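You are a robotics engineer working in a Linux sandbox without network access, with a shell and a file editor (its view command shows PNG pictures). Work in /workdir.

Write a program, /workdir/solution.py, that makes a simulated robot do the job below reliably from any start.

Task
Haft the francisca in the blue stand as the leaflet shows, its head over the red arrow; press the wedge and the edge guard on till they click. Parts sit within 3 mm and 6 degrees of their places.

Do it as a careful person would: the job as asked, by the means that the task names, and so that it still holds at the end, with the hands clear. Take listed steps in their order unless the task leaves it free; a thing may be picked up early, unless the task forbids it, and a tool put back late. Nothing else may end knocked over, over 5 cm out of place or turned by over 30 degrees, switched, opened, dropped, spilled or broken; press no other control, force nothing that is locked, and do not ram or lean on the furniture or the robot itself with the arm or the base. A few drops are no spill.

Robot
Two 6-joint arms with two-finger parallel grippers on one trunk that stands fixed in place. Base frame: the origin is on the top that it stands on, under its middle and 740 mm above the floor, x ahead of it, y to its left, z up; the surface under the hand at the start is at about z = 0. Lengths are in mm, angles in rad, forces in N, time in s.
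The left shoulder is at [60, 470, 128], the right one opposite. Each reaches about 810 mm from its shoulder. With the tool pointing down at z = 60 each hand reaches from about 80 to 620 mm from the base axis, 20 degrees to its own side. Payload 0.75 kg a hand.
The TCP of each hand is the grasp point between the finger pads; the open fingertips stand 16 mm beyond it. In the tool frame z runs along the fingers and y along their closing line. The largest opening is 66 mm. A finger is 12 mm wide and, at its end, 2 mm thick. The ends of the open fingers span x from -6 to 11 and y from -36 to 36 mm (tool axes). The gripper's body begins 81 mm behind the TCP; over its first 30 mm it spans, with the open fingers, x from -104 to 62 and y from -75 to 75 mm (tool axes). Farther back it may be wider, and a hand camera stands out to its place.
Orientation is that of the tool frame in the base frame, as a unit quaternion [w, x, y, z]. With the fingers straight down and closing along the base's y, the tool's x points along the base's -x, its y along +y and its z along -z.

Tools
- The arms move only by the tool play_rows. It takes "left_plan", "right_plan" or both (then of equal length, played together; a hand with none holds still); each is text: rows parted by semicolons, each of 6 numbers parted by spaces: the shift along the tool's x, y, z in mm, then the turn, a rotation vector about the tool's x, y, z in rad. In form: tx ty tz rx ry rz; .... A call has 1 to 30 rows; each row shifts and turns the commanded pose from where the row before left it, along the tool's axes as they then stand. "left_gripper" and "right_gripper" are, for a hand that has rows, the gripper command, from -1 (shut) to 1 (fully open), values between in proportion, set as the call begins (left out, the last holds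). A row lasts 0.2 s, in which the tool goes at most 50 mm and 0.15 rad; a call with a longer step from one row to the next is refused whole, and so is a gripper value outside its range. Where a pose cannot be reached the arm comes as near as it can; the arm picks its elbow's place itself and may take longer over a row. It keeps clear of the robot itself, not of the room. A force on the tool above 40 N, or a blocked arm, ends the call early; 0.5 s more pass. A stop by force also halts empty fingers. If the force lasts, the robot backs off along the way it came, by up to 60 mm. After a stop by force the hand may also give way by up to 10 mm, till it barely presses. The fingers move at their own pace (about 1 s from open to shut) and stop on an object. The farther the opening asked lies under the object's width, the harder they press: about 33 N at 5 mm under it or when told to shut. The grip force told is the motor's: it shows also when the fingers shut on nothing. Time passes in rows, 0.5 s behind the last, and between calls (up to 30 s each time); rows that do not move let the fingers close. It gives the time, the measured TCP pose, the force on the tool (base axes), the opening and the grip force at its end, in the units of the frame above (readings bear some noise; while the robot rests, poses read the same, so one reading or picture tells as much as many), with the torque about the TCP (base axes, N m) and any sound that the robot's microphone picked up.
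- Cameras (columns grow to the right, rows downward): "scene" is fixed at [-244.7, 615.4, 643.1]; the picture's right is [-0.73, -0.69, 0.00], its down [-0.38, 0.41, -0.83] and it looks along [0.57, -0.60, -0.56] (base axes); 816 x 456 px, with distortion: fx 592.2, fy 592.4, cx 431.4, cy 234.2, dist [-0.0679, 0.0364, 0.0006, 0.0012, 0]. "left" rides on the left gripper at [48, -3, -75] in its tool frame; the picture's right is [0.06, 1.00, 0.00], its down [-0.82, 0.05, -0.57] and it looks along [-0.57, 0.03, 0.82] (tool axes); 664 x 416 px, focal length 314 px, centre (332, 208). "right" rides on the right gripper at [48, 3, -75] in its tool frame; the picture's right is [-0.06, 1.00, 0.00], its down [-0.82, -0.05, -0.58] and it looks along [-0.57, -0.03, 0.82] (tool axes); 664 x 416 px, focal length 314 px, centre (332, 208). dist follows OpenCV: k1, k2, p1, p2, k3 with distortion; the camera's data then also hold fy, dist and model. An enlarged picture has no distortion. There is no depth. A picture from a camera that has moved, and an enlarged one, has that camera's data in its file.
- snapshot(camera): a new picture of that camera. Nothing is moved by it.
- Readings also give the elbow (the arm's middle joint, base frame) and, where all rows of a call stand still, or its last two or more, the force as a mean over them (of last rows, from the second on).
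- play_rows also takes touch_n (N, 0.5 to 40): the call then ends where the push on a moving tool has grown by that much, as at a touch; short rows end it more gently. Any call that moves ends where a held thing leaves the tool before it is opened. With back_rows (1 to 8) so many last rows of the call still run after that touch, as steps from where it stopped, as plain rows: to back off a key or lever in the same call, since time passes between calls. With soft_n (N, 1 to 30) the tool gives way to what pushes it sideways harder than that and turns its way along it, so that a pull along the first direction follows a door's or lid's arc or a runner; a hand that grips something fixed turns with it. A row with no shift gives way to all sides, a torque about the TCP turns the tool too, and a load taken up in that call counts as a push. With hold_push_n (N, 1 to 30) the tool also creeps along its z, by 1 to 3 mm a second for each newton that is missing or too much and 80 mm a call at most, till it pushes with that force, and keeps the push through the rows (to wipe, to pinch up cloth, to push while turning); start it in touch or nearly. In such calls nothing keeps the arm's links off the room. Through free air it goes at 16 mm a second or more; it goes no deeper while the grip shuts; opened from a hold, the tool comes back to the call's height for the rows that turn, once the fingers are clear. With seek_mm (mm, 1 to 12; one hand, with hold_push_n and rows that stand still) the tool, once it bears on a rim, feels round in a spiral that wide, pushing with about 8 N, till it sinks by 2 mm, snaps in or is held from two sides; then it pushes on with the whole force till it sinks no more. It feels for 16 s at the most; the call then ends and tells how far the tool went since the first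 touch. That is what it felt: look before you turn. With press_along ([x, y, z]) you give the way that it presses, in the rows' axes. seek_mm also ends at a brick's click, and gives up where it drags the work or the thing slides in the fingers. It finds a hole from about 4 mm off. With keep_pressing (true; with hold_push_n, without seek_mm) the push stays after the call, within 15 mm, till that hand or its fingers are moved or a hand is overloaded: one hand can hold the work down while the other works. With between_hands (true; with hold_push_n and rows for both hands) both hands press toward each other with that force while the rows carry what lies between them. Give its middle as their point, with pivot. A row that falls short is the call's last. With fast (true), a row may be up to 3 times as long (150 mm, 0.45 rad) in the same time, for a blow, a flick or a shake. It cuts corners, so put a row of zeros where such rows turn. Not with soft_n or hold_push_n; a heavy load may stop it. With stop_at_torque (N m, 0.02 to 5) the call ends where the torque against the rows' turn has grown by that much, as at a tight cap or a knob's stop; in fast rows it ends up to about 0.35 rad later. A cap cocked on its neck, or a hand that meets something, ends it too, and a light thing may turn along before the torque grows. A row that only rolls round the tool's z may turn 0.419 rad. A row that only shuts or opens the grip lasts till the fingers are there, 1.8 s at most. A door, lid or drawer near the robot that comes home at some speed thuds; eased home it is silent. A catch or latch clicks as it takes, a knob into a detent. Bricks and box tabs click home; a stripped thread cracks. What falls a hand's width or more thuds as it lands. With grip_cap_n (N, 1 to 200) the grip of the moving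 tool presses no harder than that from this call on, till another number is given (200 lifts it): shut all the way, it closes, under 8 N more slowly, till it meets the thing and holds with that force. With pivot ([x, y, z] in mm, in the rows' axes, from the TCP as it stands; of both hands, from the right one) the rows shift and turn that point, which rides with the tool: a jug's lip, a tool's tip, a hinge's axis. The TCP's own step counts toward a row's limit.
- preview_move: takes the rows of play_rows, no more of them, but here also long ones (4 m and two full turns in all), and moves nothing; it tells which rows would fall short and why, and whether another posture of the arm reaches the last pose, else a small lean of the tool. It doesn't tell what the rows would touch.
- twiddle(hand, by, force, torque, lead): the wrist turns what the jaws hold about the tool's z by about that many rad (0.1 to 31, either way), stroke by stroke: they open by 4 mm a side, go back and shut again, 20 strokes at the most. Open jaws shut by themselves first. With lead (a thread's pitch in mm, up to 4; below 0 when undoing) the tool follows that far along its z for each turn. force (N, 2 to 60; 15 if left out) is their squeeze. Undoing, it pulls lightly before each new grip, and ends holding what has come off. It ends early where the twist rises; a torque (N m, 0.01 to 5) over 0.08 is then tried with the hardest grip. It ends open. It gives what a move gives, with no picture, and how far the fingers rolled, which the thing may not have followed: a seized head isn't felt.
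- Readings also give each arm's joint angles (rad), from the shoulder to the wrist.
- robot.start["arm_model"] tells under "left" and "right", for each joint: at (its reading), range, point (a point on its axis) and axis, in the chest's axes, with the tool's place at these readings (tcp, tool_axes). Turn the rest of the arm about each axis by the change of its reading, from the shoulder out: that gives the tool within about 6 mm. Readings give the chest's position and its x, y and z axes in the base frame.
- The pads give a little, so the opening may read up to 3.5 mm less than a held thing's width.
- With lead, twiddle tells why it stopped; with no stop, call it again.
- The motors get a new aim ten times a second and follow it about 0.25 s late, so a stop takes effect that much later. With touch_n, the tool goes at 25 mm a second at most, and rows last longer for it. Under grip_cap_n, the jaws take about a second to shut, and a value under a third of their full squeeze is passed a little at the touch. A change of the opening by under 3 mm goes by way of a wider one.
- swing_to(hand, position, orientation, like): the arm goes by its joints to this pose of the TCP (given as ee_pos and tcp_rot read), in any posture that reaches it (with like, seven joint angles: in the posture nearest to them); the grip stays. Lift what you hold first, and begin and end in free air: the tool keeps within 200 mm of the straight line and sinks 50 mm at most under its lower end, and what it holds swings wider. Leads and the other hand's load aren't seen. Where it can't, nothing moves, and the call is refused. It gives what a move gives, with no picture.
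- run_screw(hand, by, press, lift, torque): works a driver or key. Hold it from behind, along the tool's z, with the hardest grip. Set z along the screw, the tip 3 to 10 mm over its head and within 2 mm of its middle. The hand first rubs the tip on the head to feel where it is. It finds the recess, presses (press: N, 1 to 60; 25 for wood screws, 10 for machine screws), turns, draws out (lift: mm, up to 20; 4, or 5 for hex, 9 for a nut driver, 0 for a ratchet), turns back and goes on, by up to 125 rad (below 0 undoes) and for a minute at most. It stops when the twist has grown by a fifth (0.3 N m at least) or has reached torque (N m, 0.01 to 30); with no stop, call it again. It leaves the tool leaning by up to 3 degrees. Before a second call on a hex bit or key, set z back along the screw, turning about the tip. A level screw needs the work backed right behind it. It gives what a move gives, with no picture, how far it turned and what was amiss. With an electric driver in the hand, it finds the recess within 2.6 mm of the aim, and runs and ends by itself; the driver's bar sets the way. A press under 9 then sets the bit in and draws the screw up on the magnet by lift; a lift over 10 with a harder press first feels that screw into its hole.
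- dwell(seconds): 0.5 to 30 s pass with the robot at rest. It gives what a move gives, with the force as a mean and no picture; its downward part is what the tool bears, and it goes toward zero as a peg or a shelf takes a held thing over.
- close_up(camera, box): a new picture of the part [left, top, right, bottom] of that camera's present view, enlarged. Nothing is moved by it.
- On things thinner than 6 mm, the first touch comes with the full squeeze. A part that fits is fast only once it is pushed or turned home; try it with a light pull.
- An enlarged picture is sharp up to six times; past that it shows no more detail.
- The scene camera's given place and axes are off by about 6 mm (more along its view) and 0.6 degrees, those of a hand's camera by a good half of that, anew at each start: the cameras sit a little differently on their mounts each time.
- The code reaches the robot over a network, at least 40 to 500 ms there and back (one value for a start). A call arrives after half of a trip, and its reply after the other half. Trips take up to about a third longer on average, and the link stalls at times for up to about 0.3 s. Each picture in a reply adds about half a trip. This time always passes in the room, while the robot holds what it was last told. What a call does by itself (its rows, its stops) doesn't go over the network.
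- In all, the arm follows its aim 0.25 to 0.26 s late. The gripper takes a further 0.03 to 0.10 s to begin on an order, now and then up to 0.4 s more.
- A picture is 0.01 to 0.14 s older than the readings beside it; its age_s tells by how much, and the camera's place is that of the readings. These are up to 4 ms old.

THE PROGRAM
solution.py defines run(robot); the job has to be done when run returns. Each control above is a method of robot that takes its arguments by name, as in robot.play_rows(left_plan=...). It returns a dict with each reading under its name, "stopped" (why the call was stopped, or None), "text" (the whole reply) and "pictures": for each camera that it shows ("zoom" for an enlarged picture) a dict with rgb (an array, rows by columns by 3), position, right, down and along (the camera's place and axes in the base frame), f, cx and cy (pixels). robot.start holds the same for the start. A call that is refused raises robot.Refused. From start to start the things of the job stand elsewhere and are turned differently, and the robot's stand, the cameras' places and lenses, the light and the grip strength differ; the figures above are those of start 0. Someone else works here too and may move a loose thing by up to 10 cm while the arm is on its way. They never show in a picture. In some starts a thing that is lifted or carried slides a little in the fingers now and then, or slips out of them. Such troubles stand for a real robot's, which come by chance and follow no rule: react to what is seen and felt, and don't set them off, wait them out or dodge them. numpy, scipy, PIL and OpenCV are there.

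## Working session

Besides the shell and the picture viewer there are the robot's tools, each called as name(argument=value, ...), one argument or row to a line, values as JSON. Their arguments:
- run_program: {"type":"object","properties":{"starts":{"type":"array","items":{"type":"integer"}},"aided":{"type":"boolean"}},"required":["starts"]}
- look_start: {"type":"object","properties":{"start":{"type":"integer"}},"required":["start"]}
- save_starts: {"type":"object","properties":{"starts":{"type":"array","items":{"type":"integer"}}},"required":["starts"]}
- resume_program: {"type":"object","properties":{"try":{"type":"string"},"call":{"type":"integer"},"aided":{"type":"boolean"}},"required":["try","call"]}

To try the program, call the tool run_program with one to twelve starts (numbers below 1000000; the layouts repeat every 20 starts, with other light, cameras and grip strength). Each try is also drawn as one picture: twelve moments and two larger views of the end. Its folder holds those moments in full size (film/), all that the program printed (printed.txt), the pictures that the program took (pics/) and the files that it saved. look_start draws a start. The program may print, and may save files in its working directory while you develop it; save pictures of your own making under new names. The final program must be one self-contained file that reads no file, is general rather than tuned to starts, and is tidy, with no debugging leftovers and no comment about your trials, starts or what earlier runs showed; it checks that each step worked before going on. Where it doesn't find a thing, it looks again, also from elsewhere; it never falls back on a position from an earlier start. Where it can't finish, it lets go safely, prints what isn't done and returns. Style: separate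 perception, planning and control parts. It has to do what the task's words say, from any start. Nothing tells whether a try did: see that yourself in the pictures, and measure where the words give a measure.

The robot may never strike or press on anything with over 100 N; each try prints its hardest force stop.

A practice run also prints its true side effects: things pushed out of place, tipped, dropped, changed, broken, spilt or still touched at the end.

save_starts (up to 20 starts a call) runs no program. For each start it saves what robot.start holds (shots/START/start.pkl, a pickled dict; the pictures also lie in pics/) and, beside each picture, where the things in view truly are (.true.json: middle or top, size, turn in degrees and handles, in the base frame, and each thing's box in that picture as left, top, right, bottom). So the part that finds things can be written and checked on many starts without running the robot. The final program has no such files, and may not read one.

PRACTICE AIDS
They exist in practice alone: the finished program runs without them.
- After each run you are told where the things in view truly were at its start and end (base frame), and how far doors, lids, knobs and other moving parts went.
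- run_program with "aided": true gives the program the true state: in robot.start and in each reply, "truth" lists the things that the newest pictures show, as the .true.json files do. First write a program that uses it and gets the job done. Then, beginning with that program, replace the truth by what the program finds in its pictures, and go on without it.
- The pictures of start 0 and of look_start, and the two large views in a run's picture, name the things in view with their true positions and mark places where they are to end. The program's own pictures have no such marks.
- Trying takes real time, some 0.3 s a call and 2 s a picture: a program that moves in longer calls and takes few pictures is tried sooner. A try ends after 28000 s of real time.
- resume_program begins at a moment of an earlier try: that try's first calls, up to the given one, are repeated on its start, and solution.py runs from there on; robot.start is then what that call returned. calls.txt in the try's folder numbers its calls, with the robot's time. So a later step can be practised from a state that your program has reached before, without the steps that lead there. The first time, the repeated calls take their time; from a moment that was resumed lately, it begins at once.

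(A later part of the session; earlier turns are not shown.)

```bash
cd /workdir/dev; cat src/d_fit.py src/d_paint.py src/e_world.py
```

```text
# ======================================================================================
# Perception: fitting the models to the edges in pictures
# ======================================================================================

class Node:
    """A pose in a chain of poses, with a Gaussian prior."""

    def __init__(self, t, mm=1.0, deg=1.0):
        self.t = t.copy()
        self.expect(t, mm, deg)

    def expect(self, t, mm, deg, pivot=None):
        """Sets the prior, with its spreads along and about the axes of the node before it, at a pivot."""
        axes = np.kron(np.eye(2), t[:3, :3])
        if pivot is not None:
            axes[:3, 3:] = cross(t[:3, :3].T, pivot - t[:3, 3]).T
        self.prior = t.copy()
        self.info = axes.T @ np.diag(1 / np.r_[np.ones(3) * mm, np.ones(3) * deg * DEG] ** 2) @ axes


def chain_pose(chain):
    t = np.eye(4)
    for node in chain:
        t = t @ node.t
    return t


class Body:
    """A mesh at the end of a chain of nodes."""

    def __init__(self, mesh, *chain):
        self.mesh, self.chain = mesh, list(chain)

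    @property
    def t(self):
        return chain_pose(self.chain)


class View:
    """A picture without distortion, its camera's chain of nodes, and what blocks the sight."""

    def __init__(self, picture, chain, blockers=()):
        rgb = picture["rgb"]
        self.f, self.centre = float(picture["f"]), np.array([picture["cx"], picture["cy"]], float) - 0.5
        if "dist" in picture:
            k = np.array([[self.f, 0, self.centre[0]], [0, picture["fy"], self.centre[1]], [0, 0, 1]])
            new = k.copy()
            new[1, 1] = self.f
            rgb = cv2.undistort(rgb, k, np.array(picture["dist"], float), None, new)
        self.rgb, self.size = rgb, np.array(rgb.shape[1::-1])
        self.smooth = cv2.GaussianBlur(rgb.astype(np.float32), (0, 0), 0.8)
        self.chain, self.blockers, self.table = list(chain), list(blockers), None

    @property
    def t(self):
        return chain_pose(self.chain)

    def paints(self):
        return paint_chances(self.smooth, self.table).astype(np.float16)

    def sample(self, layer, points):
        """A layer's values where these points show, 0 outside the picture."""
        pixels, depth = self.project(points)
        at = np.rint(np.clip(pixels, 0, self.size - 1)).astype(int)
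        return layer[..., at[..., 1], at[..., 0]] * (self.inside(pixels) & (depth > 20))

    def freeze(self, node):
        """Keeps the view usable after the robot has moved on, with its camera at this node."""
        self.chain, self.blockers = [node], [Body(body.mesh, Node(body.t)) for body in self.blockers]
        return self

    def pixels(self, local):
        return local[..., :2] / np.maximum(local[..., 2:], 1.0) * self.f + self.centre

    def project(self, points):
        local = apply(inv(self.t), points)
        return self.pixels(local), local[..., 2]

    def rays(self, pixels):
        local = (np.asarray(pixels, float) - self.centre) / self.f
        return np.concatenate([local, np.ones_like(local[..., :1])], -1) @ self.t[:3, :3].T

    def on_level(self, pixels, z):
        d, origin = self.rays(pixels), self.t[:3, 3]
        return origin + d * ((z - origin[2]) / np.minimum(d[..., 2], -1e-3))[..., None]

    def inside(self, pixels, border=0):
        return ((pixels >= border) & (pixels <= self.size - 1 - border)).all(-1)

    def may_show(self, body):
        pixel, depth = self.project(apply(body.t, body.mesh.middle))
        if depth < body.mesh.radius * 1.2:
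            return depth > -body.mesh.radius
        return bool(self.inside(pixel, -1.5 * self.f * body.mesh.radius / (depth - body.mesh.radius)))

    def facing(self, body):
        """A body's points in the camera's axes, and which of its triangles face the camera."""
        rel = inv(self.t) @ body.t
        return apply(rel, body.mesh.v), body.mesh.normal @ inv(rel)[:3, 3] > body.mesh.offset

    def triangles(self, bodies):
        found = [np.zeros((0, 3, 3))]
        for body in bodies:
            if self.may_show(body):
                local, front = self.facing(body)
                found.append(local[body.mesh.f[front]])
        return np.vstack(found)

    def shows(self, points, bodies=(), border=4):
        local = apply(inv(self.t), points)
        seen = (local[:, 2] > 20) & self.inside(self.pixels(local), border)
        seen[seen] = ~hidden(local[seen], self.triangles([*bodies, *self.blockers]))
        return seen


def hidden(points, triangles, slack=1.0):
    """Which points (camera axes) lie more than slack behind one of the triangles."""
    if not len(points) or not len(triangles):
        return np.zeros(len(points), bool)
    flat = points[:, :2] / points[:, 2:]
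    depth = triangles[:, :, 2]
    corner = triangles[:, :, :2] / np.maximum(depth, 1.0)[:, :, None]
    near = (depth.max(1) > 0) & (depth.min(1) < points[:, 2].max())
    near &= (depth.min(1) < 1) | ((corner.max(1) > flat.min(0)) & (corner.min(1) < flat.max(0))).all(1)
    a, b, c = (triangles[near, i] for i in range(3))
    sides = [cross(b, a), cross(c, b), cross(a, c)]
    rays = (points / np.linalg.norm(points, axis=1, keepdims=True)).astype(np.float32)
    within = rays @ sides[0].T.astype(np.float32) >= 0
    for side in sides[1:]:
        within &= rays @ side.T.astype(np.float32) >= 0
    i, k = np.nonzero(within)
    normal = sum(sides)[k]
    reach = (normal * a[k]).sum(1) / np.maximum((normal * rays[i]).sum(1), 1e-9)
    out = np.zeros(len(points), bool)
    out[i[reach < np.linalg.norm(points[i], axis=1) - slack]] = True
    return out


def edge_points(view, body, triangles, count):
    """Points on a body's visible edges (camera axes), their normals in the picture, their edges, their spacing."""
    mesh = body.mesh
    local, front = view.facing(body)
    fronts = front[mesh.sides].sum(1)
    edges = np.nonzero(((fronts == 1) | (fronts == 2) & mesh.sharp) & (local[mesh.edges, 2] > 10).all(1))[0]
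    a, b = local[mesh.edges[edges, 0]], local[mesh.edges[edges, 1]]
    pa, pb = view.pixels(a), view.pixels(b)
    keep = ((np.maximum(pa, pb) > 0) & (np.minimum(pa, pb) < view.size)).all(1)
    edges, a, b, along = edges[keep], a[keep], b[keep], (pb - pa)[keep]
    length = np.linalg.norm(along, axis=1) + 1e-9
    total = np.minimum(length, view.size[0]).sum()
    if total < 10:
        return np.zeros((0, 3)), np.zeros((0, 2)), edges[:0], 1.0
    spacing = max(total / count, 2.5)
    ends = np.cumsum(length)
    at = np.arange(spacing / 2, ends[-1], spacing)
    k = np.searchsorted(ends, at)
    share = ((ends[k] - at) / length[k])[:, None]
    points = a[k] * share + b[k] * (1 - share)
    normals = along[k][:, ::-1] * [1, -1] / length[k, None]
    seen = view.inside(view.pixels(points), 3)
    seen[seen] = ~hidden(points[seen], triangles)
    return points[seen], normals[seen], edges[k[seen]], spacing


def edge_peaks(view, pixels, normals, reach, keep=4):
    """Offsets along the normals, and strengths (0 to 1), of the picture's edges near these pixels."""
    stride = max(1.0, reach / 30)
    offsets = np.arange(-np.ceil(reach / stride) - 2, np.ceil(reach / stride) + 3) * stride
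    line = pixels[:, None] + normals[:, None] * offsets[None, :, None]
    profile = 0
    for side in (-2.0, 0.0, 2.0):
        at = (line + normals[:, None, ::-1] * [side, -side]).astype(np.float32)
        profile = profile + cv2.remap(view.smooth, at, None, cv2.INTER_LINEAR, borderMode=cv2.BORDER_REPLICATE) / 3
    slope = np.linalg.norm(profile[:, 2:] - profile[:, :-2], axis=2) / 2
    slope *= 80 / (30 + profile[:, 1:-1].mean(2))
    before, mid, after = slope[:, :-2], slope[:, 1:-1], slope[:, 2:]
    power = np.where((mid >= before) & (mid > after), mid ** 2 / (mid ** 2 + 9.0), 0)
    fine = offsets[2:-2] + stride * np.clip((after - before) / (2 * (2 * mid - before - after) + 1e-6), -0.5, 0.5)
    best = np.argsort(-power, axis=1)[:, :keep]
    return np.take_along_axis(fine, best, 1), np.take_along_axis(power, best, 1)


class Match:
    """The edges of one body in one view, with how they move with the free nodes and as the body swells."""

    def __init__(self, view, body, triangles, free, reach_mm, count):
        self.view, self.body = view, body
        self.points, self.normals, edges, spacing = edge_points(view, body, triangles, count)
        self.count = len(self.points)
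        if not self.count:
            return
        p, n = self.points, self.normals
        self.scale = view.f / np.median(p[:, 2])
        self.reach = float(np.clip(reach_mm * self.scale, 3, 90))
        self.offsets, self.power = edge_peaks(view, view.pixels(p), n, self.reach)
        self.noise = 0.5 + 0.06 * self.scale
        self.weight = min(1.0, spacing / 25) / (0.35 ** 2 + (0.12 * self.scale) ** 2)
        camera = view.t
        pull = np.c_[n, -(n * p[:, :2]).sum(1) / p[:, 2]] * (view.f / p[:, 2:]) @ camera[:3, :3].T
        world = apply(camera, p)
        self.swell, self.swelling = 0.0, (pull @ body.t[:3, :3] * body.mesh.outward[edges]).sum(1) * body.mesh.slack
        self.jac = np.zeros((self.count, 6 * len(free)))
        for sign, chain in ((1, body.chain), (-1, view.chain)):
            frame = np.eye(4)
            for node in chain:
                frame = frame @ node.t
                if node in free:
                    k, g = 6 * free.index(node), pull @ frame[:3, :3]
                    self.jac[:, k:k + 6] += sign * np.c_[g, cross(apply(inv(frame), world), g)]

    def equations(self, change, width):
        """The normal equations for the nodes' change, at a tolerance from 1 (wide) to 0 (tight)."""
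        sigma = self.noise * (max(self.reach / 2, self.noise) / self.noise) ** width
        moved = self.jac @ change
        miss = (self.offsets - (moved + self.swell * self.swelling)[:, None]) / sigma
        like = self.power * np.exp(-0.5 * miss ** 2)
        total = like.sum(1)
        self.support = like.max(1)
        want = (like * self.offsets).sum(1) / (total + 1e-9)
        weight = self.weight * total / (total + 0.25) * (self.noise / sigma) ** 0.7
        share = weight * self.swelling / (weight @ self.swelling ** 2 + 1)
        self.swell = share @ (want - moved)
        weighted = self.jac.T * weight - np.outer(self.jac.T @ (weight * self.swelling), share)
        return weighted @ self.jac, weighted @ want


class Fit:
    """Moves the free nodes so that the bodies' edges fall on the edges in the views."""

    def __init__(self, views, bodies, free, reaches=(6, 3, 1.2), others=(), count=260):
        self.free = free = list(free)
        for reach in reaches:
            self.matches = []
            for view in views:
                triangles = view.triangles(dict.fromkeys([*bodies, *others, *view.blockers]))
                found = [Match(view, b, triangles, free, reach, count) for b in bodies if view.may_show(b)]
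                self.matches += [m for m in found if m.count]
            prior = np.zeros((6 * len(free),) * 2)
            for k, node in enumerate(free):
                prior[6 * k:6 * k + 6, 6 * k:6 * k + 6] = node.info
            home = np.concatenate([gap(node.t, node.prior) for node in free] + [[]])
            change = np.zeros(len(home))
            for width in (1, 0.85, 0.7, 0.55, 0.4, 0.25, 0.1, 0, 0):
                self.info, pull = prior, prior @ home
                for m in self.matches:
                    info, want = m.equations(change, width)
                    self.info, pull = self.info + info, pull + want
                change = np.linalg.solve(self.info, pull)
            for k, node in enumerate(free):
                node.t = step(node.t, change[6 * k:6 * k + 6])

    def support(self, body=None, view=None):
        """The share of the expected edges that the pictures bear out."""
        parts = [m.support for m in self.matches if body in (None, m.body) and view in (None, m.view)]
        return float(np.concatenate(parts).mean()) if parts else 0.0

    def seen(self, body=None, view=None):
        return sum(m.count for m in self.matches if body in (None, m.body) and view in (None, m.view))

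    def covariance(self, node):
        k = 6 * self.free.index(node)
        return np.linalg.inv(self.info)[k:k + 6, k:k + 6]


def edge_maps(view, shrink):
    """How strong the picture's edges are in each of eight directions, at a reduced size."""
    small = cv2.resize(view.smooth, None, fx=1 / shrink, fy=1 / shrink, interpolation=cv2.INTER_AREA)
    gx, gy = (cv2.Sobel(small, cv2.CV_32F, *d) / 8 for d in ((1, 0), (0, 1)))
    gain = (80 / (30 + small.mean(2))) ** 2
    xx, xy, yy = ((a * b).sum(2) * gain for a, b in ((gx, gx), (gx, gy), (gy, gy)))
    maps = []
    for a in np.arange(8) * np.pi / 8:
        across = np.cos(a) ** 2 * xx + np.sin(2 * a) * xy + np.sin(a) ** 2 * yy
        strength = np.maximum(across - 3 * (xx + yy - across), 0)
        strength = cv2.dilate((strength / (strength + 12)).astype(np.float32), np.ones((2, 2)))
        maps.append(cv2.GaussianBlur(strength, (0, 0), 0.8))
    return np.array(maps)


def best_shift(view, bodies, span, rolls=(0.0,), others=(), shrink=2.0):
    """The shift (pixels) and roll of the picture that lay the bodies' edges best on its edges."""
    triangles = view.triangles(dict.fromkeys([*bodies, *others, *view.blockers]))
    found = [edge_points(view, b, triangles, 200) for b in bodies if view.may_show(b)]
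    if sum(len(f[0]) for f in found) < 20:
        return np.zeros(2), 0.0, 0.0
    pixels = view.pixels(np.vstack([f[0] for f in found])) - view.centre
    normals = np.vstack([f[1] for f in found])
    n = int(np.ceil(span / shrink))
    maps = edge_maps(view, shrink)
    maps = np.pad(maps, ((0, 0), (2 * n, 2 * n), (2 * n, 2 * n)), constant_values=0.2)
    grid = np.arange(-n, n + 1)
    doubt = 0.04 * (grid[:, None] ** 2 + grid ** 2) / n ** 2
    best = (np.zeros(2), 0.0, -1.0)
    for roll in rolls:
        at = np.rint((pixels @ rot_z(roll)[:2, :2].T + view.centre + 0.5) / shrink - 0.5).astype(int) + n
        at = np.clip(at, 0, np.array(maps.shape[:0:-1]) - 2 * n - 1)
        bins = np.rint((np.arctan2(normals[:, 1], normals[:, 0]) + roll) * 8 / np.pi).astype(int) % 8
        score = sum(maps[k, v:v + 2 * n + 1, u:u + 2 * n + 1] for k, (u, v) in zip(bins, at)) / len(at) - doubt
        v, u = np.unravel_index(score.argmax(), score.shape)
        if score[v, u] > best[2]:
            best = (np.array([u - n, v - n]) * shrink, roll, float(score[v, u]))
    return best


# ======================================================================================
# Perception: telling the materials by their colour
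# ======================================================================================

# A colour is log(red / green), log(blue / green) and log(green), each less that of the table.
# A paint covers a stretch of the first two, with a width, and a range of the third.
SHADES = [(WOOD, (-0.02, 0.04), (0.08, -0.14), 0.03, (-1.0, 1.0)),
< truncated lines 315-366 >
...others):
    """How well (up to about 1.3) edges and colour together bear out a part that has been fitted to some views."""
    scores = [match.support.mean() + paint_fill(match.view, part, others) / 3
              for match in fit.matches if match.body is part and match.count > 15]
    return float(np.mean(scores)) if scores else 0.0


def silhouette(shape, triangles):
    """A mask of these triangles, given in pixels."""
    mask = np.zeros(shape, np.uint8)
    for corners in np.rint(np.clip(triangles, -4000, 4000) * 8).astype(np.int32):
        cv2.fillConvexPoly(mask, corners, 1, cv2.LINE_8, 3)
    return mask


def covered(view, bodies, grow):
    """The pixels of a view that these bodies take up, with a border of grow mm."""
    mask = np.zeros(view.rgb.shape[:2], bool)
    for body in bodies:
        triangles = view.triangles([body])
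        triangles = triangles[(triangles[:, :, 2] > 10).all(1)]
        if len(triangles):
            size = 2 * int(grow * view.f / np.median(triangles[:, :, 2])) + 3
            mask |= cv2.dilate(silhouette(mask.shape, view.pixels(triangles)), np.ones((size, size))) > 0
    return mask


class Patch:
    """What speaks for and against a paint round a point, seen square on from a view's camera."""

    SCALE = 1.25

    def __init__(self, view, point, radius, paint, explained, blockers):
        local = apply(inv(view.t), point)
        turn, self.size = turn_onto(Z, local), 2 * int(radius * self.SCALE)
        self.from_room, self.f = inv(view.t @ pose(rot=turn)), self.SCALE * np.linalg.norm(local)
        across = (np.arange(self.size) - self.size / 2) / self.f
        rays = np.dstack([*np.meshgrid(across, across), np.ones((self.size, self.size))]) @ turn.T
        at, free = view.pixels(rays * 100).astype(np.float32), ~covered(view, explained, 1.5)
        layers = np.tensordot(evidence_weights(paint), view.paints, 1), 1 - np.float32(view.paints[BLACK])
        evidence, self.open = (cv2.remap(layer * free, at, None, cv2.INTER_LINEAR) for layer in layers)
        coarse = rays[2::4, 2::4]
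        blocked = hidden(coarse.reshape(-1, 3) * np.linalg.norm(local), view.triangles([*blockers, *view.blockers]), 40)
        clear = cv2.resize(np.float32(~blocked.reshape(coarse.shape[:2])), evidence.shape)
        self.evidence, self.open = evidence * clear, self.open * clear

    def pixels(self, points):
        local = apply(self.from_room, points)
        return local[..., :2] / local[..., 2:] * self.f + self.size / 2

    def outline(self, mesh, t):
        """A mesh's silhouette and the patch's pixel at its corner."""
        front = mesh.normal @ inv(self.from_room @ t)[:3, 3] > mesh.offset
        pixels = self.pixels(apply(t, mesh.v))
        corner = np.floor(pixels.min(0))
        shape = np.ceil(pixels.max(0) - corner).astype(int)[::-1] + 1
        return silhouette(shape, (pixels - corner)[mesh.f[front]]).astype(np.float32), corner

    def sums(self, layer, mesh, t, shifts):
        """The sums of a layer (in square mm) over the silhouettes of a mesh at a pose with each shift."""
        mask, corner = self.outline(mesh, t)
        middle = apply(t, mesh.middle)
        at = np.rint(corner + self.pixels(middle + shifts) - self.pixels(middle)).astype(int)
        low, size = at.min(0) - 1, np.ptp(at, axis=0) + mask.shape[::-1] + 2
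        window = cv2.warpAffine(layer, np.c_[np.eye(2), -low].astype(float), tuple(size), flags=cv2.INTER_NEAREST)
        sums = cv2.dilate(cv2.matchTemplate(window, mask, cv2.TM_CCORR), np.ones((3, 3)))
        return sums[at[:, 1] - low[1], at[:, 0] - low[0]] / self.SCALE ** 2

    def agreement(self, mesh, t):
        """How well (-1 to 1) the paint fills a mesh's silhouette, and the share of that which is in sight."""
        whole, seen, paint = (self.sums(layer, mesh, t, np.zeros((1, 3)))[0]
                              for layer in (np.ones_like(self.open), self.open, self.evidence))
        return paint / max(seen, 1.0), seen / max(whole, 1.0)


# ======================================================================================
# What is known of the robot and the room
# ======================================================================================

class Calibration:
    """How a hand truly stands for its joint readings: a Kalman filter on its offsets.

    The state holds six joint offsets, the offset of the arm's base, that of the tool,
    and an offset of the tool that holds only near the posture at which it was seen.
    """

    SPREAD = np.r_[np.array([1.0, 1.0, 1.0, 2.5, 2.0, 3.0]) * DEG,
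                   [6.0] * 3, [0.4 * DEG] * 3, [0.4] * 3, [0.3 * DEG] * 3, [0.8] * 3, [0.25 * DEG] * 3]

    def __init__(self, side):
        self.side, self.mean, self.cov = side, np.zeros(24), np.diag(self.SPREAD ** 2)

    def frames(self):
        shoulder = pose(SHOULDER[self.side])
        return step(shoulder, self.mean[6:12]) @ inv(shoulder), step(pose(), self.mean[12:18] + self.mean[18:])

    def tool(self, q):
        base, tool = self.frames()
        return base @ forward(self.side, q + self.mean[:6]) @ tool

    def joints(self, t):
        base, tool = self.frames()
        return inverse(self.side, inv(base) @ t @ inv(tool)) - self.mean[:6]

    def slopes(self, q):
        t = self.tool(q)
        base = np.eye(6)
        base[:3, 3:] = cross(np.eye(3), t[:3, 3] - SHOULDER[self.side]).T
        own = np.kron(np.eye(2), t[:3, :3].T)
        return np.hstack([own @ jacobian(self.side, q + self.mean[:6]), own @ base, np.eye(6), np.eye(6)])

    def node(self, node, q):
        """Sets a node to the tool's pose, with its uncertainty."""
        slopes = self.slopes(q)
        node.t = node.prior = self.tool(q)
        node.info = np.linalg.inv(slopes @ self.cov @ slopes.T)

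    def learn(self, node, q, covariance):
        """Takes over what a fit has made of the tool's node."""
        gain = self.cov @ self.slopes(q).T @ node.info
        self.mean = self.mean + gain @ gap(node.prior, node.t)
        self.cov = self.cov - gain @ (np.linalg.inv(node.info) - covariance) @ gain.T
        self.node(node, q)

    def travel(self, way, spread=1.0):
        """Lets the local offset fade over a way of the joints (rad)."""
        keep = np.r_[np.ones(18), np.full(6, np.exp(-way / 0.6))]
        self.mean = self.mean * keep
        self.cov = self.cov * np.outer(keep, keep) + np.diag((1 - keep ** 2) * (spread * self.SPREAD) ** 2)


class ArmState:
    """An arm as it stands now: joint readings, true tool pose, opening, and what it holds."""

    def __init__(self, side, reading, picture):
        self.side, self.calibration, self.held, self.q = side, Calibration(side), None, None
        self.node, self.fingers = Node(pose()), [Node(pose()), Node(pose())]
        self.links = [Node(pose()), Node(pose()), self.node]
        self.tips = [Body(mesh, self.node, finger) for mesh, finger in zip(FINGER_TIPS, self.fingers)]
        self.roots = [Body(mesh, self.node, finger) for mesh, finger in zip(FINGER_ROOTS, self.fingers)]
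        self.bodies = [Body(mesh, link) for mesh, link in zip(LINK_MESHES, self.links)]
        self.update(reading)
        self.told_mount = inv(forward(side, self.q)) @ camera_pose(picture)
        self.mount = Node(self.told_mount, 3, 0.3)

    def update(self, reading):
        w, x, y, z = reading[self.side + "_tcp_rot"]
        self.width = float(reading[self.side + "_gripper_width"])
        self.force = np.array(reading[self.side + "_force"], float)
        self.move(pose(reading[self.side + "_ee_pos"], Rotation.from_quat([x, y, z, w]).as_matrix()))

    def move(self, told):
        q = inverse(self.side, told)
        if self.q is not None:
            self.calibration.travel(np.abs(q - self.q).max(), 2.5 if self.held and self.held.kind == "head" else 1.0)
        self.q = q
        self.calibration.node(self.node, q)
        self.links[0].t, self.links[1].t, _ = arm_frames(self.side, self.posture)
        for finger, sign in zip(self.fingers, (1, -1)):
            finger.t = pose((0, sign * self.width / 2, 0))

    @property
    def t(self):
        return self.node.t

    @property
    def doubt(self):
        """The spread (rad) of the tool's orientation."""
        return np.sqrt(np.diag(np.linalg.inv(self.node.info))[3:].max())

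    @property
    def posture(self):
        """The joint angles at which a flawless arm would have its tool where this one's is."""
        return inverse(self.side, self.t)

    def solids(self):
        return arm_solids(self.side, self.t, self.width)

    def hold(self, part):
        """Takes a part to be between the pads, where it can slide and swivel but hardly turn otherwise."""
        part.put(part.t, [self.node])
        part.node.expect(part.node.t, 2, [0.8, 4, 0.8], PAD)
        self.held = part

    def let_go(self):
        self.held.put(self.held.t)
        self.held = None


def arm_solids(side, tool, opening):
    half = opening / 2 + 24
    fingers = [Solid(-26, 32, -half, half, -81, -30), Solid(-12, 16, -half + 6, half - 6, -30, 16)]
    frames = (*arm_frames(side, inverse(side, tool))[:2], tool, tool)
    return [solid.moved(t) for t, solids in zip(frames, LINK_SOLIDS + (fingers,)) for solid in solids]


class Part(Body):
    """One of the things to be put together. Its pose hangs from the room, a hand or the part that carries it."""

    def __init__(self, kind, base, home, gates, out=Z):
        """Its seat is the pose home on a base, entered against out through openings at the distances in gates."""
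        self.kind, self.node = kind, Node(pose())
        super().__init__(MESHES[kind], self.node)
        self.base, self.home, self.gates, self.out = base, home, gates, out
        self.paint, self.moves, self.failed_picks = self.mesh.paint[0], 0, []
        self.known = self.examined = self.fitted = False

    def put(self, t, parents=(), mm=1.0, deg=1.0):
        """Sets the part's pose in the room, from now on riding with the parents."""
        self.chain, self.known = [*parents, self.node], True
        self.node.t = inv(chain_pose(parents)) @ t
        self.node.expect(self.node.t, mm, deg)

    def solids(self, t=None):
        return [solid.moved(self.t if t is None else t) for solid in SOLIDS[self.kind]]

    def seat(self, short=0.0):
        """The part's pose this far short of its seat, on its base as that stands or is going to."""
        pending = isinstance(self.base, Part) and not self.base.fitted
        return (self.base.seat() if pending else self.base.t) @ shifted(self.home, short * self.out)

    def twist(self):
        """How far the part is turned from its seat about its own z."""
        return gap(self.seat(), self.t)[5]

    def doubt_twist(self, deg):
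        """Sets the prior's spread for the part's turn about its own z."""
        covariance = np.linalg.inv(self.node.info)
        covariance[5], covariance[:, 5], covariance[5, 5] = 0, 0, (deg * DEG) ** 2
        self.node.info = np.linalg.inv(covariance)

    def relabel(self, symmetry):
        self.node.t = self.node.t @ symmetry
        self.node.prior = self.node.prior @ symmetry
        axes = np.kron(np.eye(2), symmetry[:3, :3])
        self.node.info = axes.T @ self.node.info @ axes

    def mount(self):
        """Takes the part to sit on its base, with the play that it has there."""
        self.put(self.seat(), self.base.chain)
        tilt = 0.8 if self.kind in ("haft", *CLICKING) else 2.0
        self.node.expect(self.node.t, 0.7 + 1.5 * self.out, [tilt, tilt, 0.8 if self.kind in CLICKING else 3])

    def accept(self):
        """Takes the part to be fitted. How an oval is turned shows too poorly from the side to be measured anew."""
        self.fitted = True
        if self.kind in OVALS:
            self.doubt_twist(0.7)
            self.node.prior = self.node.prior @ pose(rot=rot_z(self.twist()))


def assembly(stand):
    """The parts in the leaflet's order."""
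    def on_haft(kind, z, levels):
        return Part(kind, haft, pose((0, 0, z)), [level - z - MESHES[kind].low[2] for level in levels])
    haft = Part("haft", stand, pose((0, 0, -44), rot_z(-np.pi / 2)), [60.0])
    sleeves = [on_haft(kind, z, (HAFT_TIP, HAFT_SHOULDER)) for kind, z in (("ring", 75), ("grip", 127), ("ring", 179))]
    collar, head, wedge = (on_haft(kind, z, [HAFT_TIP]) for kind, z in (("collar", 249.5), ("head", 263.5), ("wedge", 287)))
    return [haft, *sleeves, collar, head, wedge, Part("guard", head, pose((116, 0, 39), rot_y(np.pi / 2)), [19.0], X)]


class World:
    def __init__(self, reading, pictures):
        self.arms = {side: ArmState(side, reading, pictures[side]) for side in HANDS}
        self.scene = Node(camera_pose(pictures["scene"]), 10, 0.8)
        self.stand, self.leaflet, self.unknown, self.sounds = Node(pose()), None, [], []
        self.fixtures = [Body(mesh, self.stand) for mesh in FIXTURES.values()]
        self.trunk = Body(TRUNK_MESH)
        self.parts = assembly(self.fixtures[0])

    def update(self, reading):
        for arm in self.arms.values():
            arm.update(reading)

    def known_parts(self, but=()):
        return [part for part in self.parts if part.known and part not in but]

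    def fitted_parts(self):
        return [part for part in self.parts if part.fitted]

    def bodies(self):
        return self.known_parts() + self.fixtures

    def explained(self, paint, but=()):
        """The known things that could be taken for a part of this paint, or hide it."""
        return self.known_parts(but) + [Body(ARROW, self.stand)] * int(paint == RED)

    def fixture_solids(self):
        return [solid.moved(self.stand.t) for solid in FIXTURE_SOLIDS]

    def fixed_solids(self):
        leaflet = [solid.moved(self.leaflet.t) for solid in LEAFLET_SOLIDS] if self.leaflet else []
        return [TABLE, *WALLS, *TRUNK, *ARM_BASES, *ARM_KEEP_OUTS, *leaflet, *self.fixture_solids()]

    def ground(self, points):
        """The height of the table or fixture under each point."""
        heights = np.zeros(len(points))
        for solid in self.fixture_solids():
            top = solid.t[2, 3] + solid.half[2]
            heights = np.maximum(heights, top * (solid.distance(points * [1, 1, 0] + (top - 1) * Z) < 0))
        return heights

    def solids(self, but=()):
        return self.fixed_solids() + self.unknown + [s for part in self.known_parts(but) for s in part.solids()]

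    def blockers(self, camera):
        """What may stand in a camera's sight, other than the things of the job."""
        found = [self.trunk] + ([self.leaflet] if self.leaflet else [])
        for side, arm in self.arms.items():
            found += arm.tips + arm.roots + (arm.bodies[:2] if side == camera else arm.bodies)
        return found


def camera_pose(picture):
    u, _, v = np.linalg.svd(np.c_[picture["right"], picture["down"], picture["along"]])
    return pose(picture["position"], u @ v)
```

```bash
cd /workdir/dev; cat src/f_eyes.py src/f_find.py
```

```text
# ======================================================================================
# Perception: taking pictures and measuring in them
# ======================================================================================

class Eyes:
    """Takes pictures, and keeps the table's colour as each camera sees it."""

    SPOTS = spread(0, 500, -440, 440, 0, 26, 45)

    def __init__(self, robot, world):
        self.robot, self.world, self.samples = robot, world, {camera: np.zeros((0, 3)) for camera in (*HANDS, "scene")}

    def chain(self, camera):
        arm = self.world.arms.get(camera)
        return [arm.node, arm.mount] if arm else [self.world.scene]

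    def view(self, camera, picture=None):
        picture = picture or self.robot.snapshot(camera=camera)["pictures"][camera]
        arm = self.world.arms.get(camera)
        if arm:
            arm.move(camera_pose(picture) @ inv(arm.told_mount))
        view = View(picture, self.chain(camera), self.world.blockers(camera))
        if len(self.samples[camera]) < 2500:
            spots = self.SPOTS[self.world.ground(self.SPOTS) == 0]
            u, v = np.rint(view.project(spots[view.shows(spots)])[0]).astype(int).T
            self.samples[camera] = np.vstack([self.samples[camera], colours(view.smooth[v, u])])
        view.table = np.median(self.samples[camera], 0) if len(self.samples[camera]) else np.zeros(3)
        return view

    def zoom(self, camera, points, border=15.0):
        """An enlarged view of these points with a border (mm) round them."""
        lens = self.robot.start["pictures"][camera]
        size = np.array(lens["rgb"].shape[1::-1])
        local = apply(inv(chain_pose(self.chain(camera))), points)
        pixels = local[:, :2] / np.maximum(local[:, 2:], 10) * lens["f"] + [lens["cx"], lens["cy"]]
        span = np.ptp(pixels, axis=0) + 2 * border * lens["f"] / max(local[:, 2].mean(), 10)
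        half = size / 2 * np.clip((span / size).max(), 1 / 5, 1)
        middle = np.clip((pixels.min(0) + pixels.max(0)) / 2, half, size - half)
        corners = [int(v) for v in (*(middle - half), *(middle + half))]
        return self.view(camera, self.robot.close_up(camera=camera, box=corners)["pictures"]["zoom"])

    def learn(self, fit):
        """Takes what a fit says of the hands into their calibration."""
        for arm in self.world.arms.values():
            if arm.node in fit.free:
                arm.calibration.learn(arm.node, arm.q, fit.covariance(arm.node))

    def find_mount(self, side, view):
        """Finds how a hand's camera sits from where its finger tips show."""
        arm = self.world.arms[side]
        shift, _, _ = best_shift(view, arm.tips, 30)
        arm.mount.t = step(arm.mount.t, np.r_[-shift / view.f * 80, 0, 0, 0, 0])
        Fit([view], arm.tips, [arm.mount], (4, 2, 1))

    def locate_hand(self, side, view):
        """Finds a hand's true pose from the fixtures in its camera's view, and tells whether that worked."""
        arm, fixtures = self.world.arms[side], self.world.fixtures
        doubt = arm.doubt
        for span in ([3 * doubt] if doubt > 0.6 * DEG else []) + [2 * DEG]:
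            rolls = np.arange(-span, span, 1.5 * DEG) if span > 2 * DEG else [0.0]
            shift, roll, _ = best_shift(view, fixtures, view.f * span * 1.1, rolls, self.world.known_parts())
            turn = view.t[:3, :3] @ [shift[1] / view.f, -shift[0] / view.f, -roll]
            arm.node.t = turned(arm.node.t, turn, view.t[:3, 3])
        fit = Fit([view], fixtures, [arm.node], (10, 5, 2.5, 1.5), self.world.known_parts())
        good = fit.support() > 0.45 and fit.seen() > 100
        if good:
            self.learn(fit)
        arm.calibration.node(arm.node, arm.q)
        return good

    def measure(self, views, bodies, nodes):
        """Fits the bodies and the fixtures, with these nodes and the hands that look free to move."""
        arms = [arm for arm in self.world.arms.values() if any(view.chain[0] is arm.node for view in views)]
        tips = [tip for arm in arms for tip in arm.tips] if len(arms) > 1 else []
        return Fit(views, bodies + self.world.fixtures + tips, [arm.node for arm in arms] + nodes, (5, 3, 1.5, 1),
                   self.world.known_parts())


# ======================================================================================
# Perception: finding the things
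# ======================================================================================

def frame(x0, x1, y0, y1, z, nx, ny):
    return np.vstack([spread(x0, x1, y0, y1, z, nx, 2), spread(x0, x1, y0, y1, z, 2, ny)])


STAND_MARKS = [(BLUE, 2, spread(-38, 38, -85, 30, 8, 3, 6)), (RED, 1, spread(0, 0, -88, -52, 8, 1, 4)),
               (WOOD, 1, frame(-62, 62, -127, 72, 0, 4, 6)),
               (WALNUT, 1, frame(-60, 70, 150, 330, 10, 4, 5)), (WOOD, 0.5, frame(-84, 94, 126, 354, 0, 4, 5)),
               (WALNUT, 1, frame(-80, 70, -395, -225, 10, 4, 5)), (WOOD, 0.5, frame(-104, 94, -419, -201, 0, 4, 5))]
LEAFLET_MARKS = [(PAPER, 1, apply(PANEL, frame(-198, 198, 14, 280, 0, 10, 7)[:, [0, 2, 1]])),
                 (PAPER, -1, apply(PANEL, frame(-226, 226, -16, 309, 0, 10, 7)[:, [0, 2, 1]]))]
HALF_CIRCLE = rot_z(np.linspace(-90, 90, 9) * DEG)[:, :, 0]
FOOT_MARKS = [(WOOD, -1, np.vstack([HALF_CIRCLE[1:-1] * 48 + z * Z for z in (8, 22, 36)])),
              (WOOD, 1, np.vstack([HALF_CIRCLE * 56, spread(0, 0, -56, 56, 25, 1, 2)]))]


def best_place(views, marks, xs, ys, yaws):
    """The place on the table at which marks of given paints agree best with the views, and how well (to 1)."""
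    places, layers, found = np.array(list(itertools.product(xs, ys, [0.0]))), [], []
    for view in views:
        clear = ~covered(view, view.blockers, 6)
        layers += [(view, (np.float32(view.paints[paint]) * 2 - 1) * clear * weight, clear * abs(weight), points)
                   for paint, weight, points in marks]
    for yaw in yaws:
        score = sum(view.sample(layer, places[:, None] + points @ rot_z(yaw).T).mean(1) for view, layer, _, points in layers)
        found.append((score.max(), pose(places[score.argmax()], rot_z(yaw))))
    score, t = max(found, key=first)
    return score / (0.3 + sum(view.sample(clear, apply(t, points)).mean() for view, _, clear, points in layers)), t


def set_on_table(node, t, mm, deg):
    node.t = t
    node.expect(t, [mm, mm, 0.1], [0.02, 0.02, deg])


def without(view, body):
    other = copy.copy(view)
    other.blockers = [blocker for blocker in view.blockers if blocker.mesh is not body.mesh]
    return other


def find_stand(world, views):
    """Finds the stand with its boards in views of the scene camera, which is first set right by the trunk's foot."""
    bare, camera = [without(view, world.trunk) for view in views], world.scene
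    camera.t = camera.prior
    eye = camera.t[:3, 3]
    score, foot = best_place(bare, FOOT_MARKS, range(-60, 61, 3), range(-60, 61, 3), [np.arctan2(eye[1], eye[0])])
    if score > 0.3:
        camera.t = turned(camera.t, log_rot(turn_onto(foot[:3, 3] - eye, -eye)), eye)
    score, t = best_place(views, STAND_MARKS, range(120, 560, 9), range(-250, 260, 9), np.arange(-40, 41, 2.5) * DEG)
    set_on_table(world.stand, t, 20, 3)
    Fit(views, world.fixtures, [world.stand], (12, 6))
    fit = Fit(bare, [*world.fixtures, Body(TRUNK_FOOT)], [world.stand, camera], (8, 5, 3))
    return score > 0.3 and fit.support() > 0.35


def find_leaflet(world, views):
    yaws = np.arange(-150, -29, 5) * DEG
    score, t = best_place(views, LEAFLET_MARKS, range(250, 700, 12), range(-500, 510, 12), yaws)
    if score > 0.4:
        world.leaflet = Body(LEAFLET, Node(t))
        set_on_table(world.leaflet.chain[0], t, 20, 4)
        Fit(views, [world.leaflet], world.leaflet.chain, (20, 10, 5))
    return score > 0.4


LYING, ON_END = rot_x(np.pi / 2), rot_y(np.pi / 2)
RESTS = {"haft": [LYING, LYING @ rot_z(np.pi)], "ring": [np.eye(3), LYING], "grip": [np.eye(3), LYING],
         "collar": [np.eye(3), LYING], "head": [LYING, LYING.T], "wedge": [LYING, LYING.T],
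         "guard": [np.eye(3), LYING, ON_END]}


def shift_grid(reach, spacing, heights):
    steps = np.arange(-reach, reach + 0.1, spacing)
    return np.array(list(itertools.product(steps, steps, heights)), float)


def lay(mesh, patches, rot, middle, shifts):
    """The best of the shifted places for a mesh that is turned so and rests near the table, with its score."""
    t = pose(middle - rot @ mesh.middle, rot)
    lowest = apply(t, mesh.v)[:, 2].min()
    t[2, 3] += np.clip(lowest, 0, 24) - lowest
    score = sum(patch.sums(patch.evidence, mesh, t, shifts) for patch in patches)
    score -= 1e6 * (np.clip(lowest, 0, 24) + shifts[:, 2] < -2.5)
    return score.max(), shifted(t, shifts[score.argmax()])


def best_lie(kind, patches, point):
    """The pose in which a part's silhouettes fit the patches best: as it would rest, or tilted from there."""
    mesh, near = MESHES[kind], shift_grid(6, 1.5, (-4, -2, 0, 2, 4))
    wide = shift_grid(3 * int(8 + mesh.radius / 15), 3, (0, 4, 9, 15))
    yaws = np.arange(0, 360 if kind in PLACES else 180, 15) * DEG
    found = []
    for rest in RESTS[kind]:
        _, t = max((lay(mesh, patches, rot_z(yaw) @ rest, point * [1, 1, -9], wide) for yaw in yaws), key=first)
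        best = lay(mesh, patches, t[:3, :3], apply(t, mesh.middle), near)
        for axes, angles, share in (([Z], (8, 4), 1.0), ([X, Y, Z], (20, 10, 5), 0.95)):
            for angle in angles:
                for _ in range(4):
                    t = best[1]
                    tried = max((lay(mesh, patches, exp_rot(sign * axis * angle * DEG) @ t[:3, :3],
                                     apply(t, mesh.middle), near) for axis in axes for sign in (1, -1)), key=first)
                    if tried[0] <= best[0] + 1:
                        break
                    best = tried
            found.append((best[0] - (1 - share) * abs(best[0]), best[1]))
    return max(found, key=first)


class Finder:
    """Gathers views of the table and finds the missing parts in them by colour, outline and edges."""

    def __init__(self, world):
        self.world, self.wide, self.close, self.tried = world, [], [], []
        self.loose, self.blobs = functools.cache(self.unexplained), functools.cache(self.find_blobs)

    def missing(self):
        return [part for part in self.world.parts if not part.known]

    def unexplained(self, view, paint):
        """Where a view shows a paint that no known part accounts for."""
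        return (view.paints[paint] > 0.5) & ~covered(view, self.world.explained(paint), 3.5)

    def find_blobs(self, view):
        """Paint and place (at the height of a low part) of the unexplained blots, the largest first."""
        free, found = ~covered(view, [self.world.leaflet] if self.world.leaflet else [], 4), []
        for paint in sorted({part.paint for part in self.missing()}):
            mask = np.uint8(self.loose(view, paint) & free)
            count, labels = cv2.connectedComponents(cv2.morphologyEx(mask, cv2.MORPH_CLOSE, np.ones((4, 4))))
            areas, us, vs = (np.bincount(labels[rows, columns], weights, count) for weights in (None, columns, rows))
            for k in np.nonzero(areas > 12)[0]:
                point = view.on_level(np.array([us[k], vs[k]]) / areas[k], 18)
                area = areas[k] * (view.project(point)[1] / view.f) ** 2
                if 70 < area < 12000 and -110 < point[0] < 680 and abs(point[1]) < 600:
                    found.append((area, paint, point))
        return [(paint, point) for _, paint, point in sorted(found, key=first, reverse=True)]

    def votes(self, paint, points):
        """For each wide view and point: how much of the paint lies round it, or -1 where it is out of sight."""
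        found = []
        for view in self.wide:
            table = cv2.integral(np.uint8(self.loose(view, paint)))
            pixels, depth = view.project(points)
            half = 20 * view.f / np.maximum(depth, 50)[:, None]
            (u0, v0), (u1, v1) = (np.clip(pixels + s * half, 0, view.size).astype(int).T for s in (-1, 1))
            share = (table[v1, u1] + table[v0, u0] - table[v0, u1] - table[v1, u0]) / (4 * half[:, 0] ** 2)
            found.append(np.where(view.shows(points, self.world.known_parts()) & (depth < 1200), share, -1))
        return np.array(found)

    def sightings(self):
        """The blots that the views agree on: paint, point, and the views that show it."""
        found = []
        for view in self.wide[::-1]:
            for paint, point in self.blobs(view):
                if any(paint == other and np.linalg.norm(point - at) < 20 for other, at, _ in found):
                    continue
                points = view.on_level(view.project(point)[0], np.arange(6.0, 62, 5))
                votes = self.votes(paint, points)
                k = np.where(votes < 0, 0, np.sqrt(np.abs(votes)) - 0.2).sum(0).argmax()
                views = [other for other, vote in zip(self.wide, votes[:, k]) if vote > 0.05]
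                if len(views) > 0.55 * (votes[:, k] >= 0).sum():
                    found.append((paint, points[k], views))
        return found

    def sharpest(self, point, views):
        """Up to four views of a point, from unlike sides and enlarged where there are such."""
        def room(view):
            pixel, depth = view.project(point)
            return view.f / depth * view.inside(pixel, 22 * view.f / depth) + 0.01
        rest = [max([view] + [near for near in self.close if near.chain == view.chain], key=room) for view in views]
        chosen = []
        while rest and len(chosen) < 4:
            view = max(rest, key=lambda v: np.sqrt(room(v)) * min([1.0] + [parting(point, v, c) for c in chosen]))
            rest.remove(view)
            chosen.append(view)
        return chosen

    def identify(self, paint, point, views):
        """Tries the missing parts of a paint at a point, and notes the one that fits."""
        world, parts = self.world, {part.kind: part for part in self.missing() if part.paint == paint}
        kinds = [kind for kind, mesh in MESHES.items() if mesh.paint[0] == paint and (kind in parts or kind not in PLACES)]
        radius = max(MESHES[kind].radius for kind in kinds) * 1.2 + 45
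        patches = [Patch(view, point, radius, paint, world.explained(paint), world.known_parts()) for view in views]
        found = [(*best_lie(kind, patches, point), kind) for kind in kinds]
        for kind in set(kinds) & set(PLACES):
            t = world.stand.t @ PLACES[kind]
            if np.linalg.norm(apply(t, MESHES[kind].middle) - point) < MESHES[kind].radius:
                found.append((sum(patch.sums(patch.evidence, MESHES[kind], t, np.zeros((1, 3)))[0] for patch in patches), t, kind))
        _, t, kind = max(found, key=first)
        fill, seen = np.array([patch.agreement(MESHES[kind], t) for patch in patches]).T
        if kind not in parts or np.sort(seen)[-2] < 0.5 or fill @ seen < 0.5 * seen.sum():
            return False
        part, cameras = parts[kind], list(dict.fromkeys(view.chain[0] for view in views))
        part.put(t, mm=2.5, deg=7)
        best_guess(views, part, [t], world.bodies(), cameras)
        turn_spine(part, views)
        self.loose.cache_clear()
        self.blobs.cache_clear()
        return True

    def solve(self):
        """Places all missing parts that the views tell enough about. Returns the sightings that are left."""
        while self.missing():
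            left = self.sightings()
            for paint, point, views in left:
                tried = any(count == len(views) and np.linalg.norm(point - at) < 15 for at, count in self.tried)
                if not tried and max(parting(point, a, b) for a in views for b in views) > 18 * DEG:
                    if self.identify(paint, point, self.sharpest(point, views)):
                        break
                    self.tried.append((point, len(views)))
            else:
                return left
        return []


def parting(point, a, b):
    """The angle between two views of a point."""
    return angle_between(a.t[:3, 3] - point, b.t[:3, 3] - point)


RIVETS = np.array([[(x + dx, 7.5, 7 + dz) for dx in range(-3, 4) for dz in range(-2, 3)] for x in (-36, 0, 36)])


def spine_evidence(guard, views):
    """Above 0 where the yellow rivets show on the side that is taken for the guard's spine."""
    evidence = 0.5 * guard.t[2, 2]
    for view in views:
        eye = unit(apply(inv(guard.t), view.t[:3, 3]))
        yellow = np.clip(view.table[1] - colours(view.smooth)[..., 1] - 0.1, 0, 0.4)
        for sign in (1, -1):
            rivets = view.sample(yellow, apply(guard.t, RIVETS * [1, np.sign(eye[1]), sign]))
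            evidence += sign * rivets.max(1).sum() * min(2 * abs(eye[1]), 1)
    return evidence


def turn_spine(guard, views):
    """Turns the guard's model over where the views tell so: its outline is the same both ways up."""
    if guard.kind == "guard" and spine_evidence(guard, views) < 0:
        guard.put(guard.t @ HALF_TURNS[2], mm=2, deg=5)


def rolls(part):
    """The poses that a part may have if it is an oval tube, which looks much alike when rolled."""
    return [part.t @ pose(rot=rot_z(a * DEG)) for a in ((0, 45, 90, 135) if part.kind in TUBES else (0,))]


def slips(part, tool):
    """The poses into which a part may have slid or turned between the pads."""
    pad, gripped = apply(tool, PAD), tool @ part.node.prior
    return [shifted(turned(gripped, tool[:3, 1] * angle * DEG, pad), tool[:3, :3] @ [x, 0, z])
            for angle in (0, 12, -12, 25, -25, 40, -40) for x in (0, 8, -8) for z in (0, 8, -8)]


def misfits(part):
    """The poses that a part may have on its base: caught on the way in, or the guard swung with the head."""
    if part.kind == "guard":
        return [part.base.t @ pose(rot=rot_z(a * DEG)) @ part.home for a in (0, 2, -2, 4, -4, 6, -6, 9, -9)]
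    return [part.seat(short) for short in np.arange(0, part.gates[0] + 1, 8)]


def best_guess(views, part, guesses, others, cameras=(), favour=0.03):
    """Fits a part from each guess and leaves it at the fit that the views bear out best, favouring the first."""
    found, starts, node = [], [camera.t for camera in cameras], part.node
    for k, t in enumerate(guesses):
        node.t = node.prior = inv(chain_pose(part.chain[:-1])) @ t
        score = likeness(Fit(views, [part], [node, *cameras], (7, 4, 2, 1.2), others, 160), part, others)
        found.append((score + favour * (k == 0), score, node.t, node.t if k else node.prior))
        for camera, start in zip(cameras, starts):
            camera.t = start
    _, score, node.t, node.prior = max(found, key=first)
    return score


def lay_flat(world, part):
    """Sets a part down flat where it is nearly so, has even ground and leans on no other part."""
    t, mesh = part.t, part.mesh
    ups = [t[:3, 2], unit(Z - t[2, 2] * t[:3, 2])] if part.kind in TUBES else t[:3, :3].T
    up = max((axis * np.sign(axis[2]) for axis in ups), key=lambda axis: axis[2])
    flat = turned(t, log_rot(turn_onto(up, Z)), apply(t, mesh.middle))
    points = apply(flat, mesh.v)
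    ground = world.ground(points)
    rise = ground.max() - points[:, 2].min()
    others = [solid for other in world.known_parts([part]) for solid in other.solids()]
    if (angle_between(up, Z) * mesh.radius < 5.5 and np.ptp(ground) < 1 and abs(rise) < 7
            and clearance(apply(t, PART_POINTS[part.kind]), others) > 3):
        part.put(shifted(flat, rise * Z), mm=[3, 3, 0.3], deg=[0.5, 0.5, 8])
```

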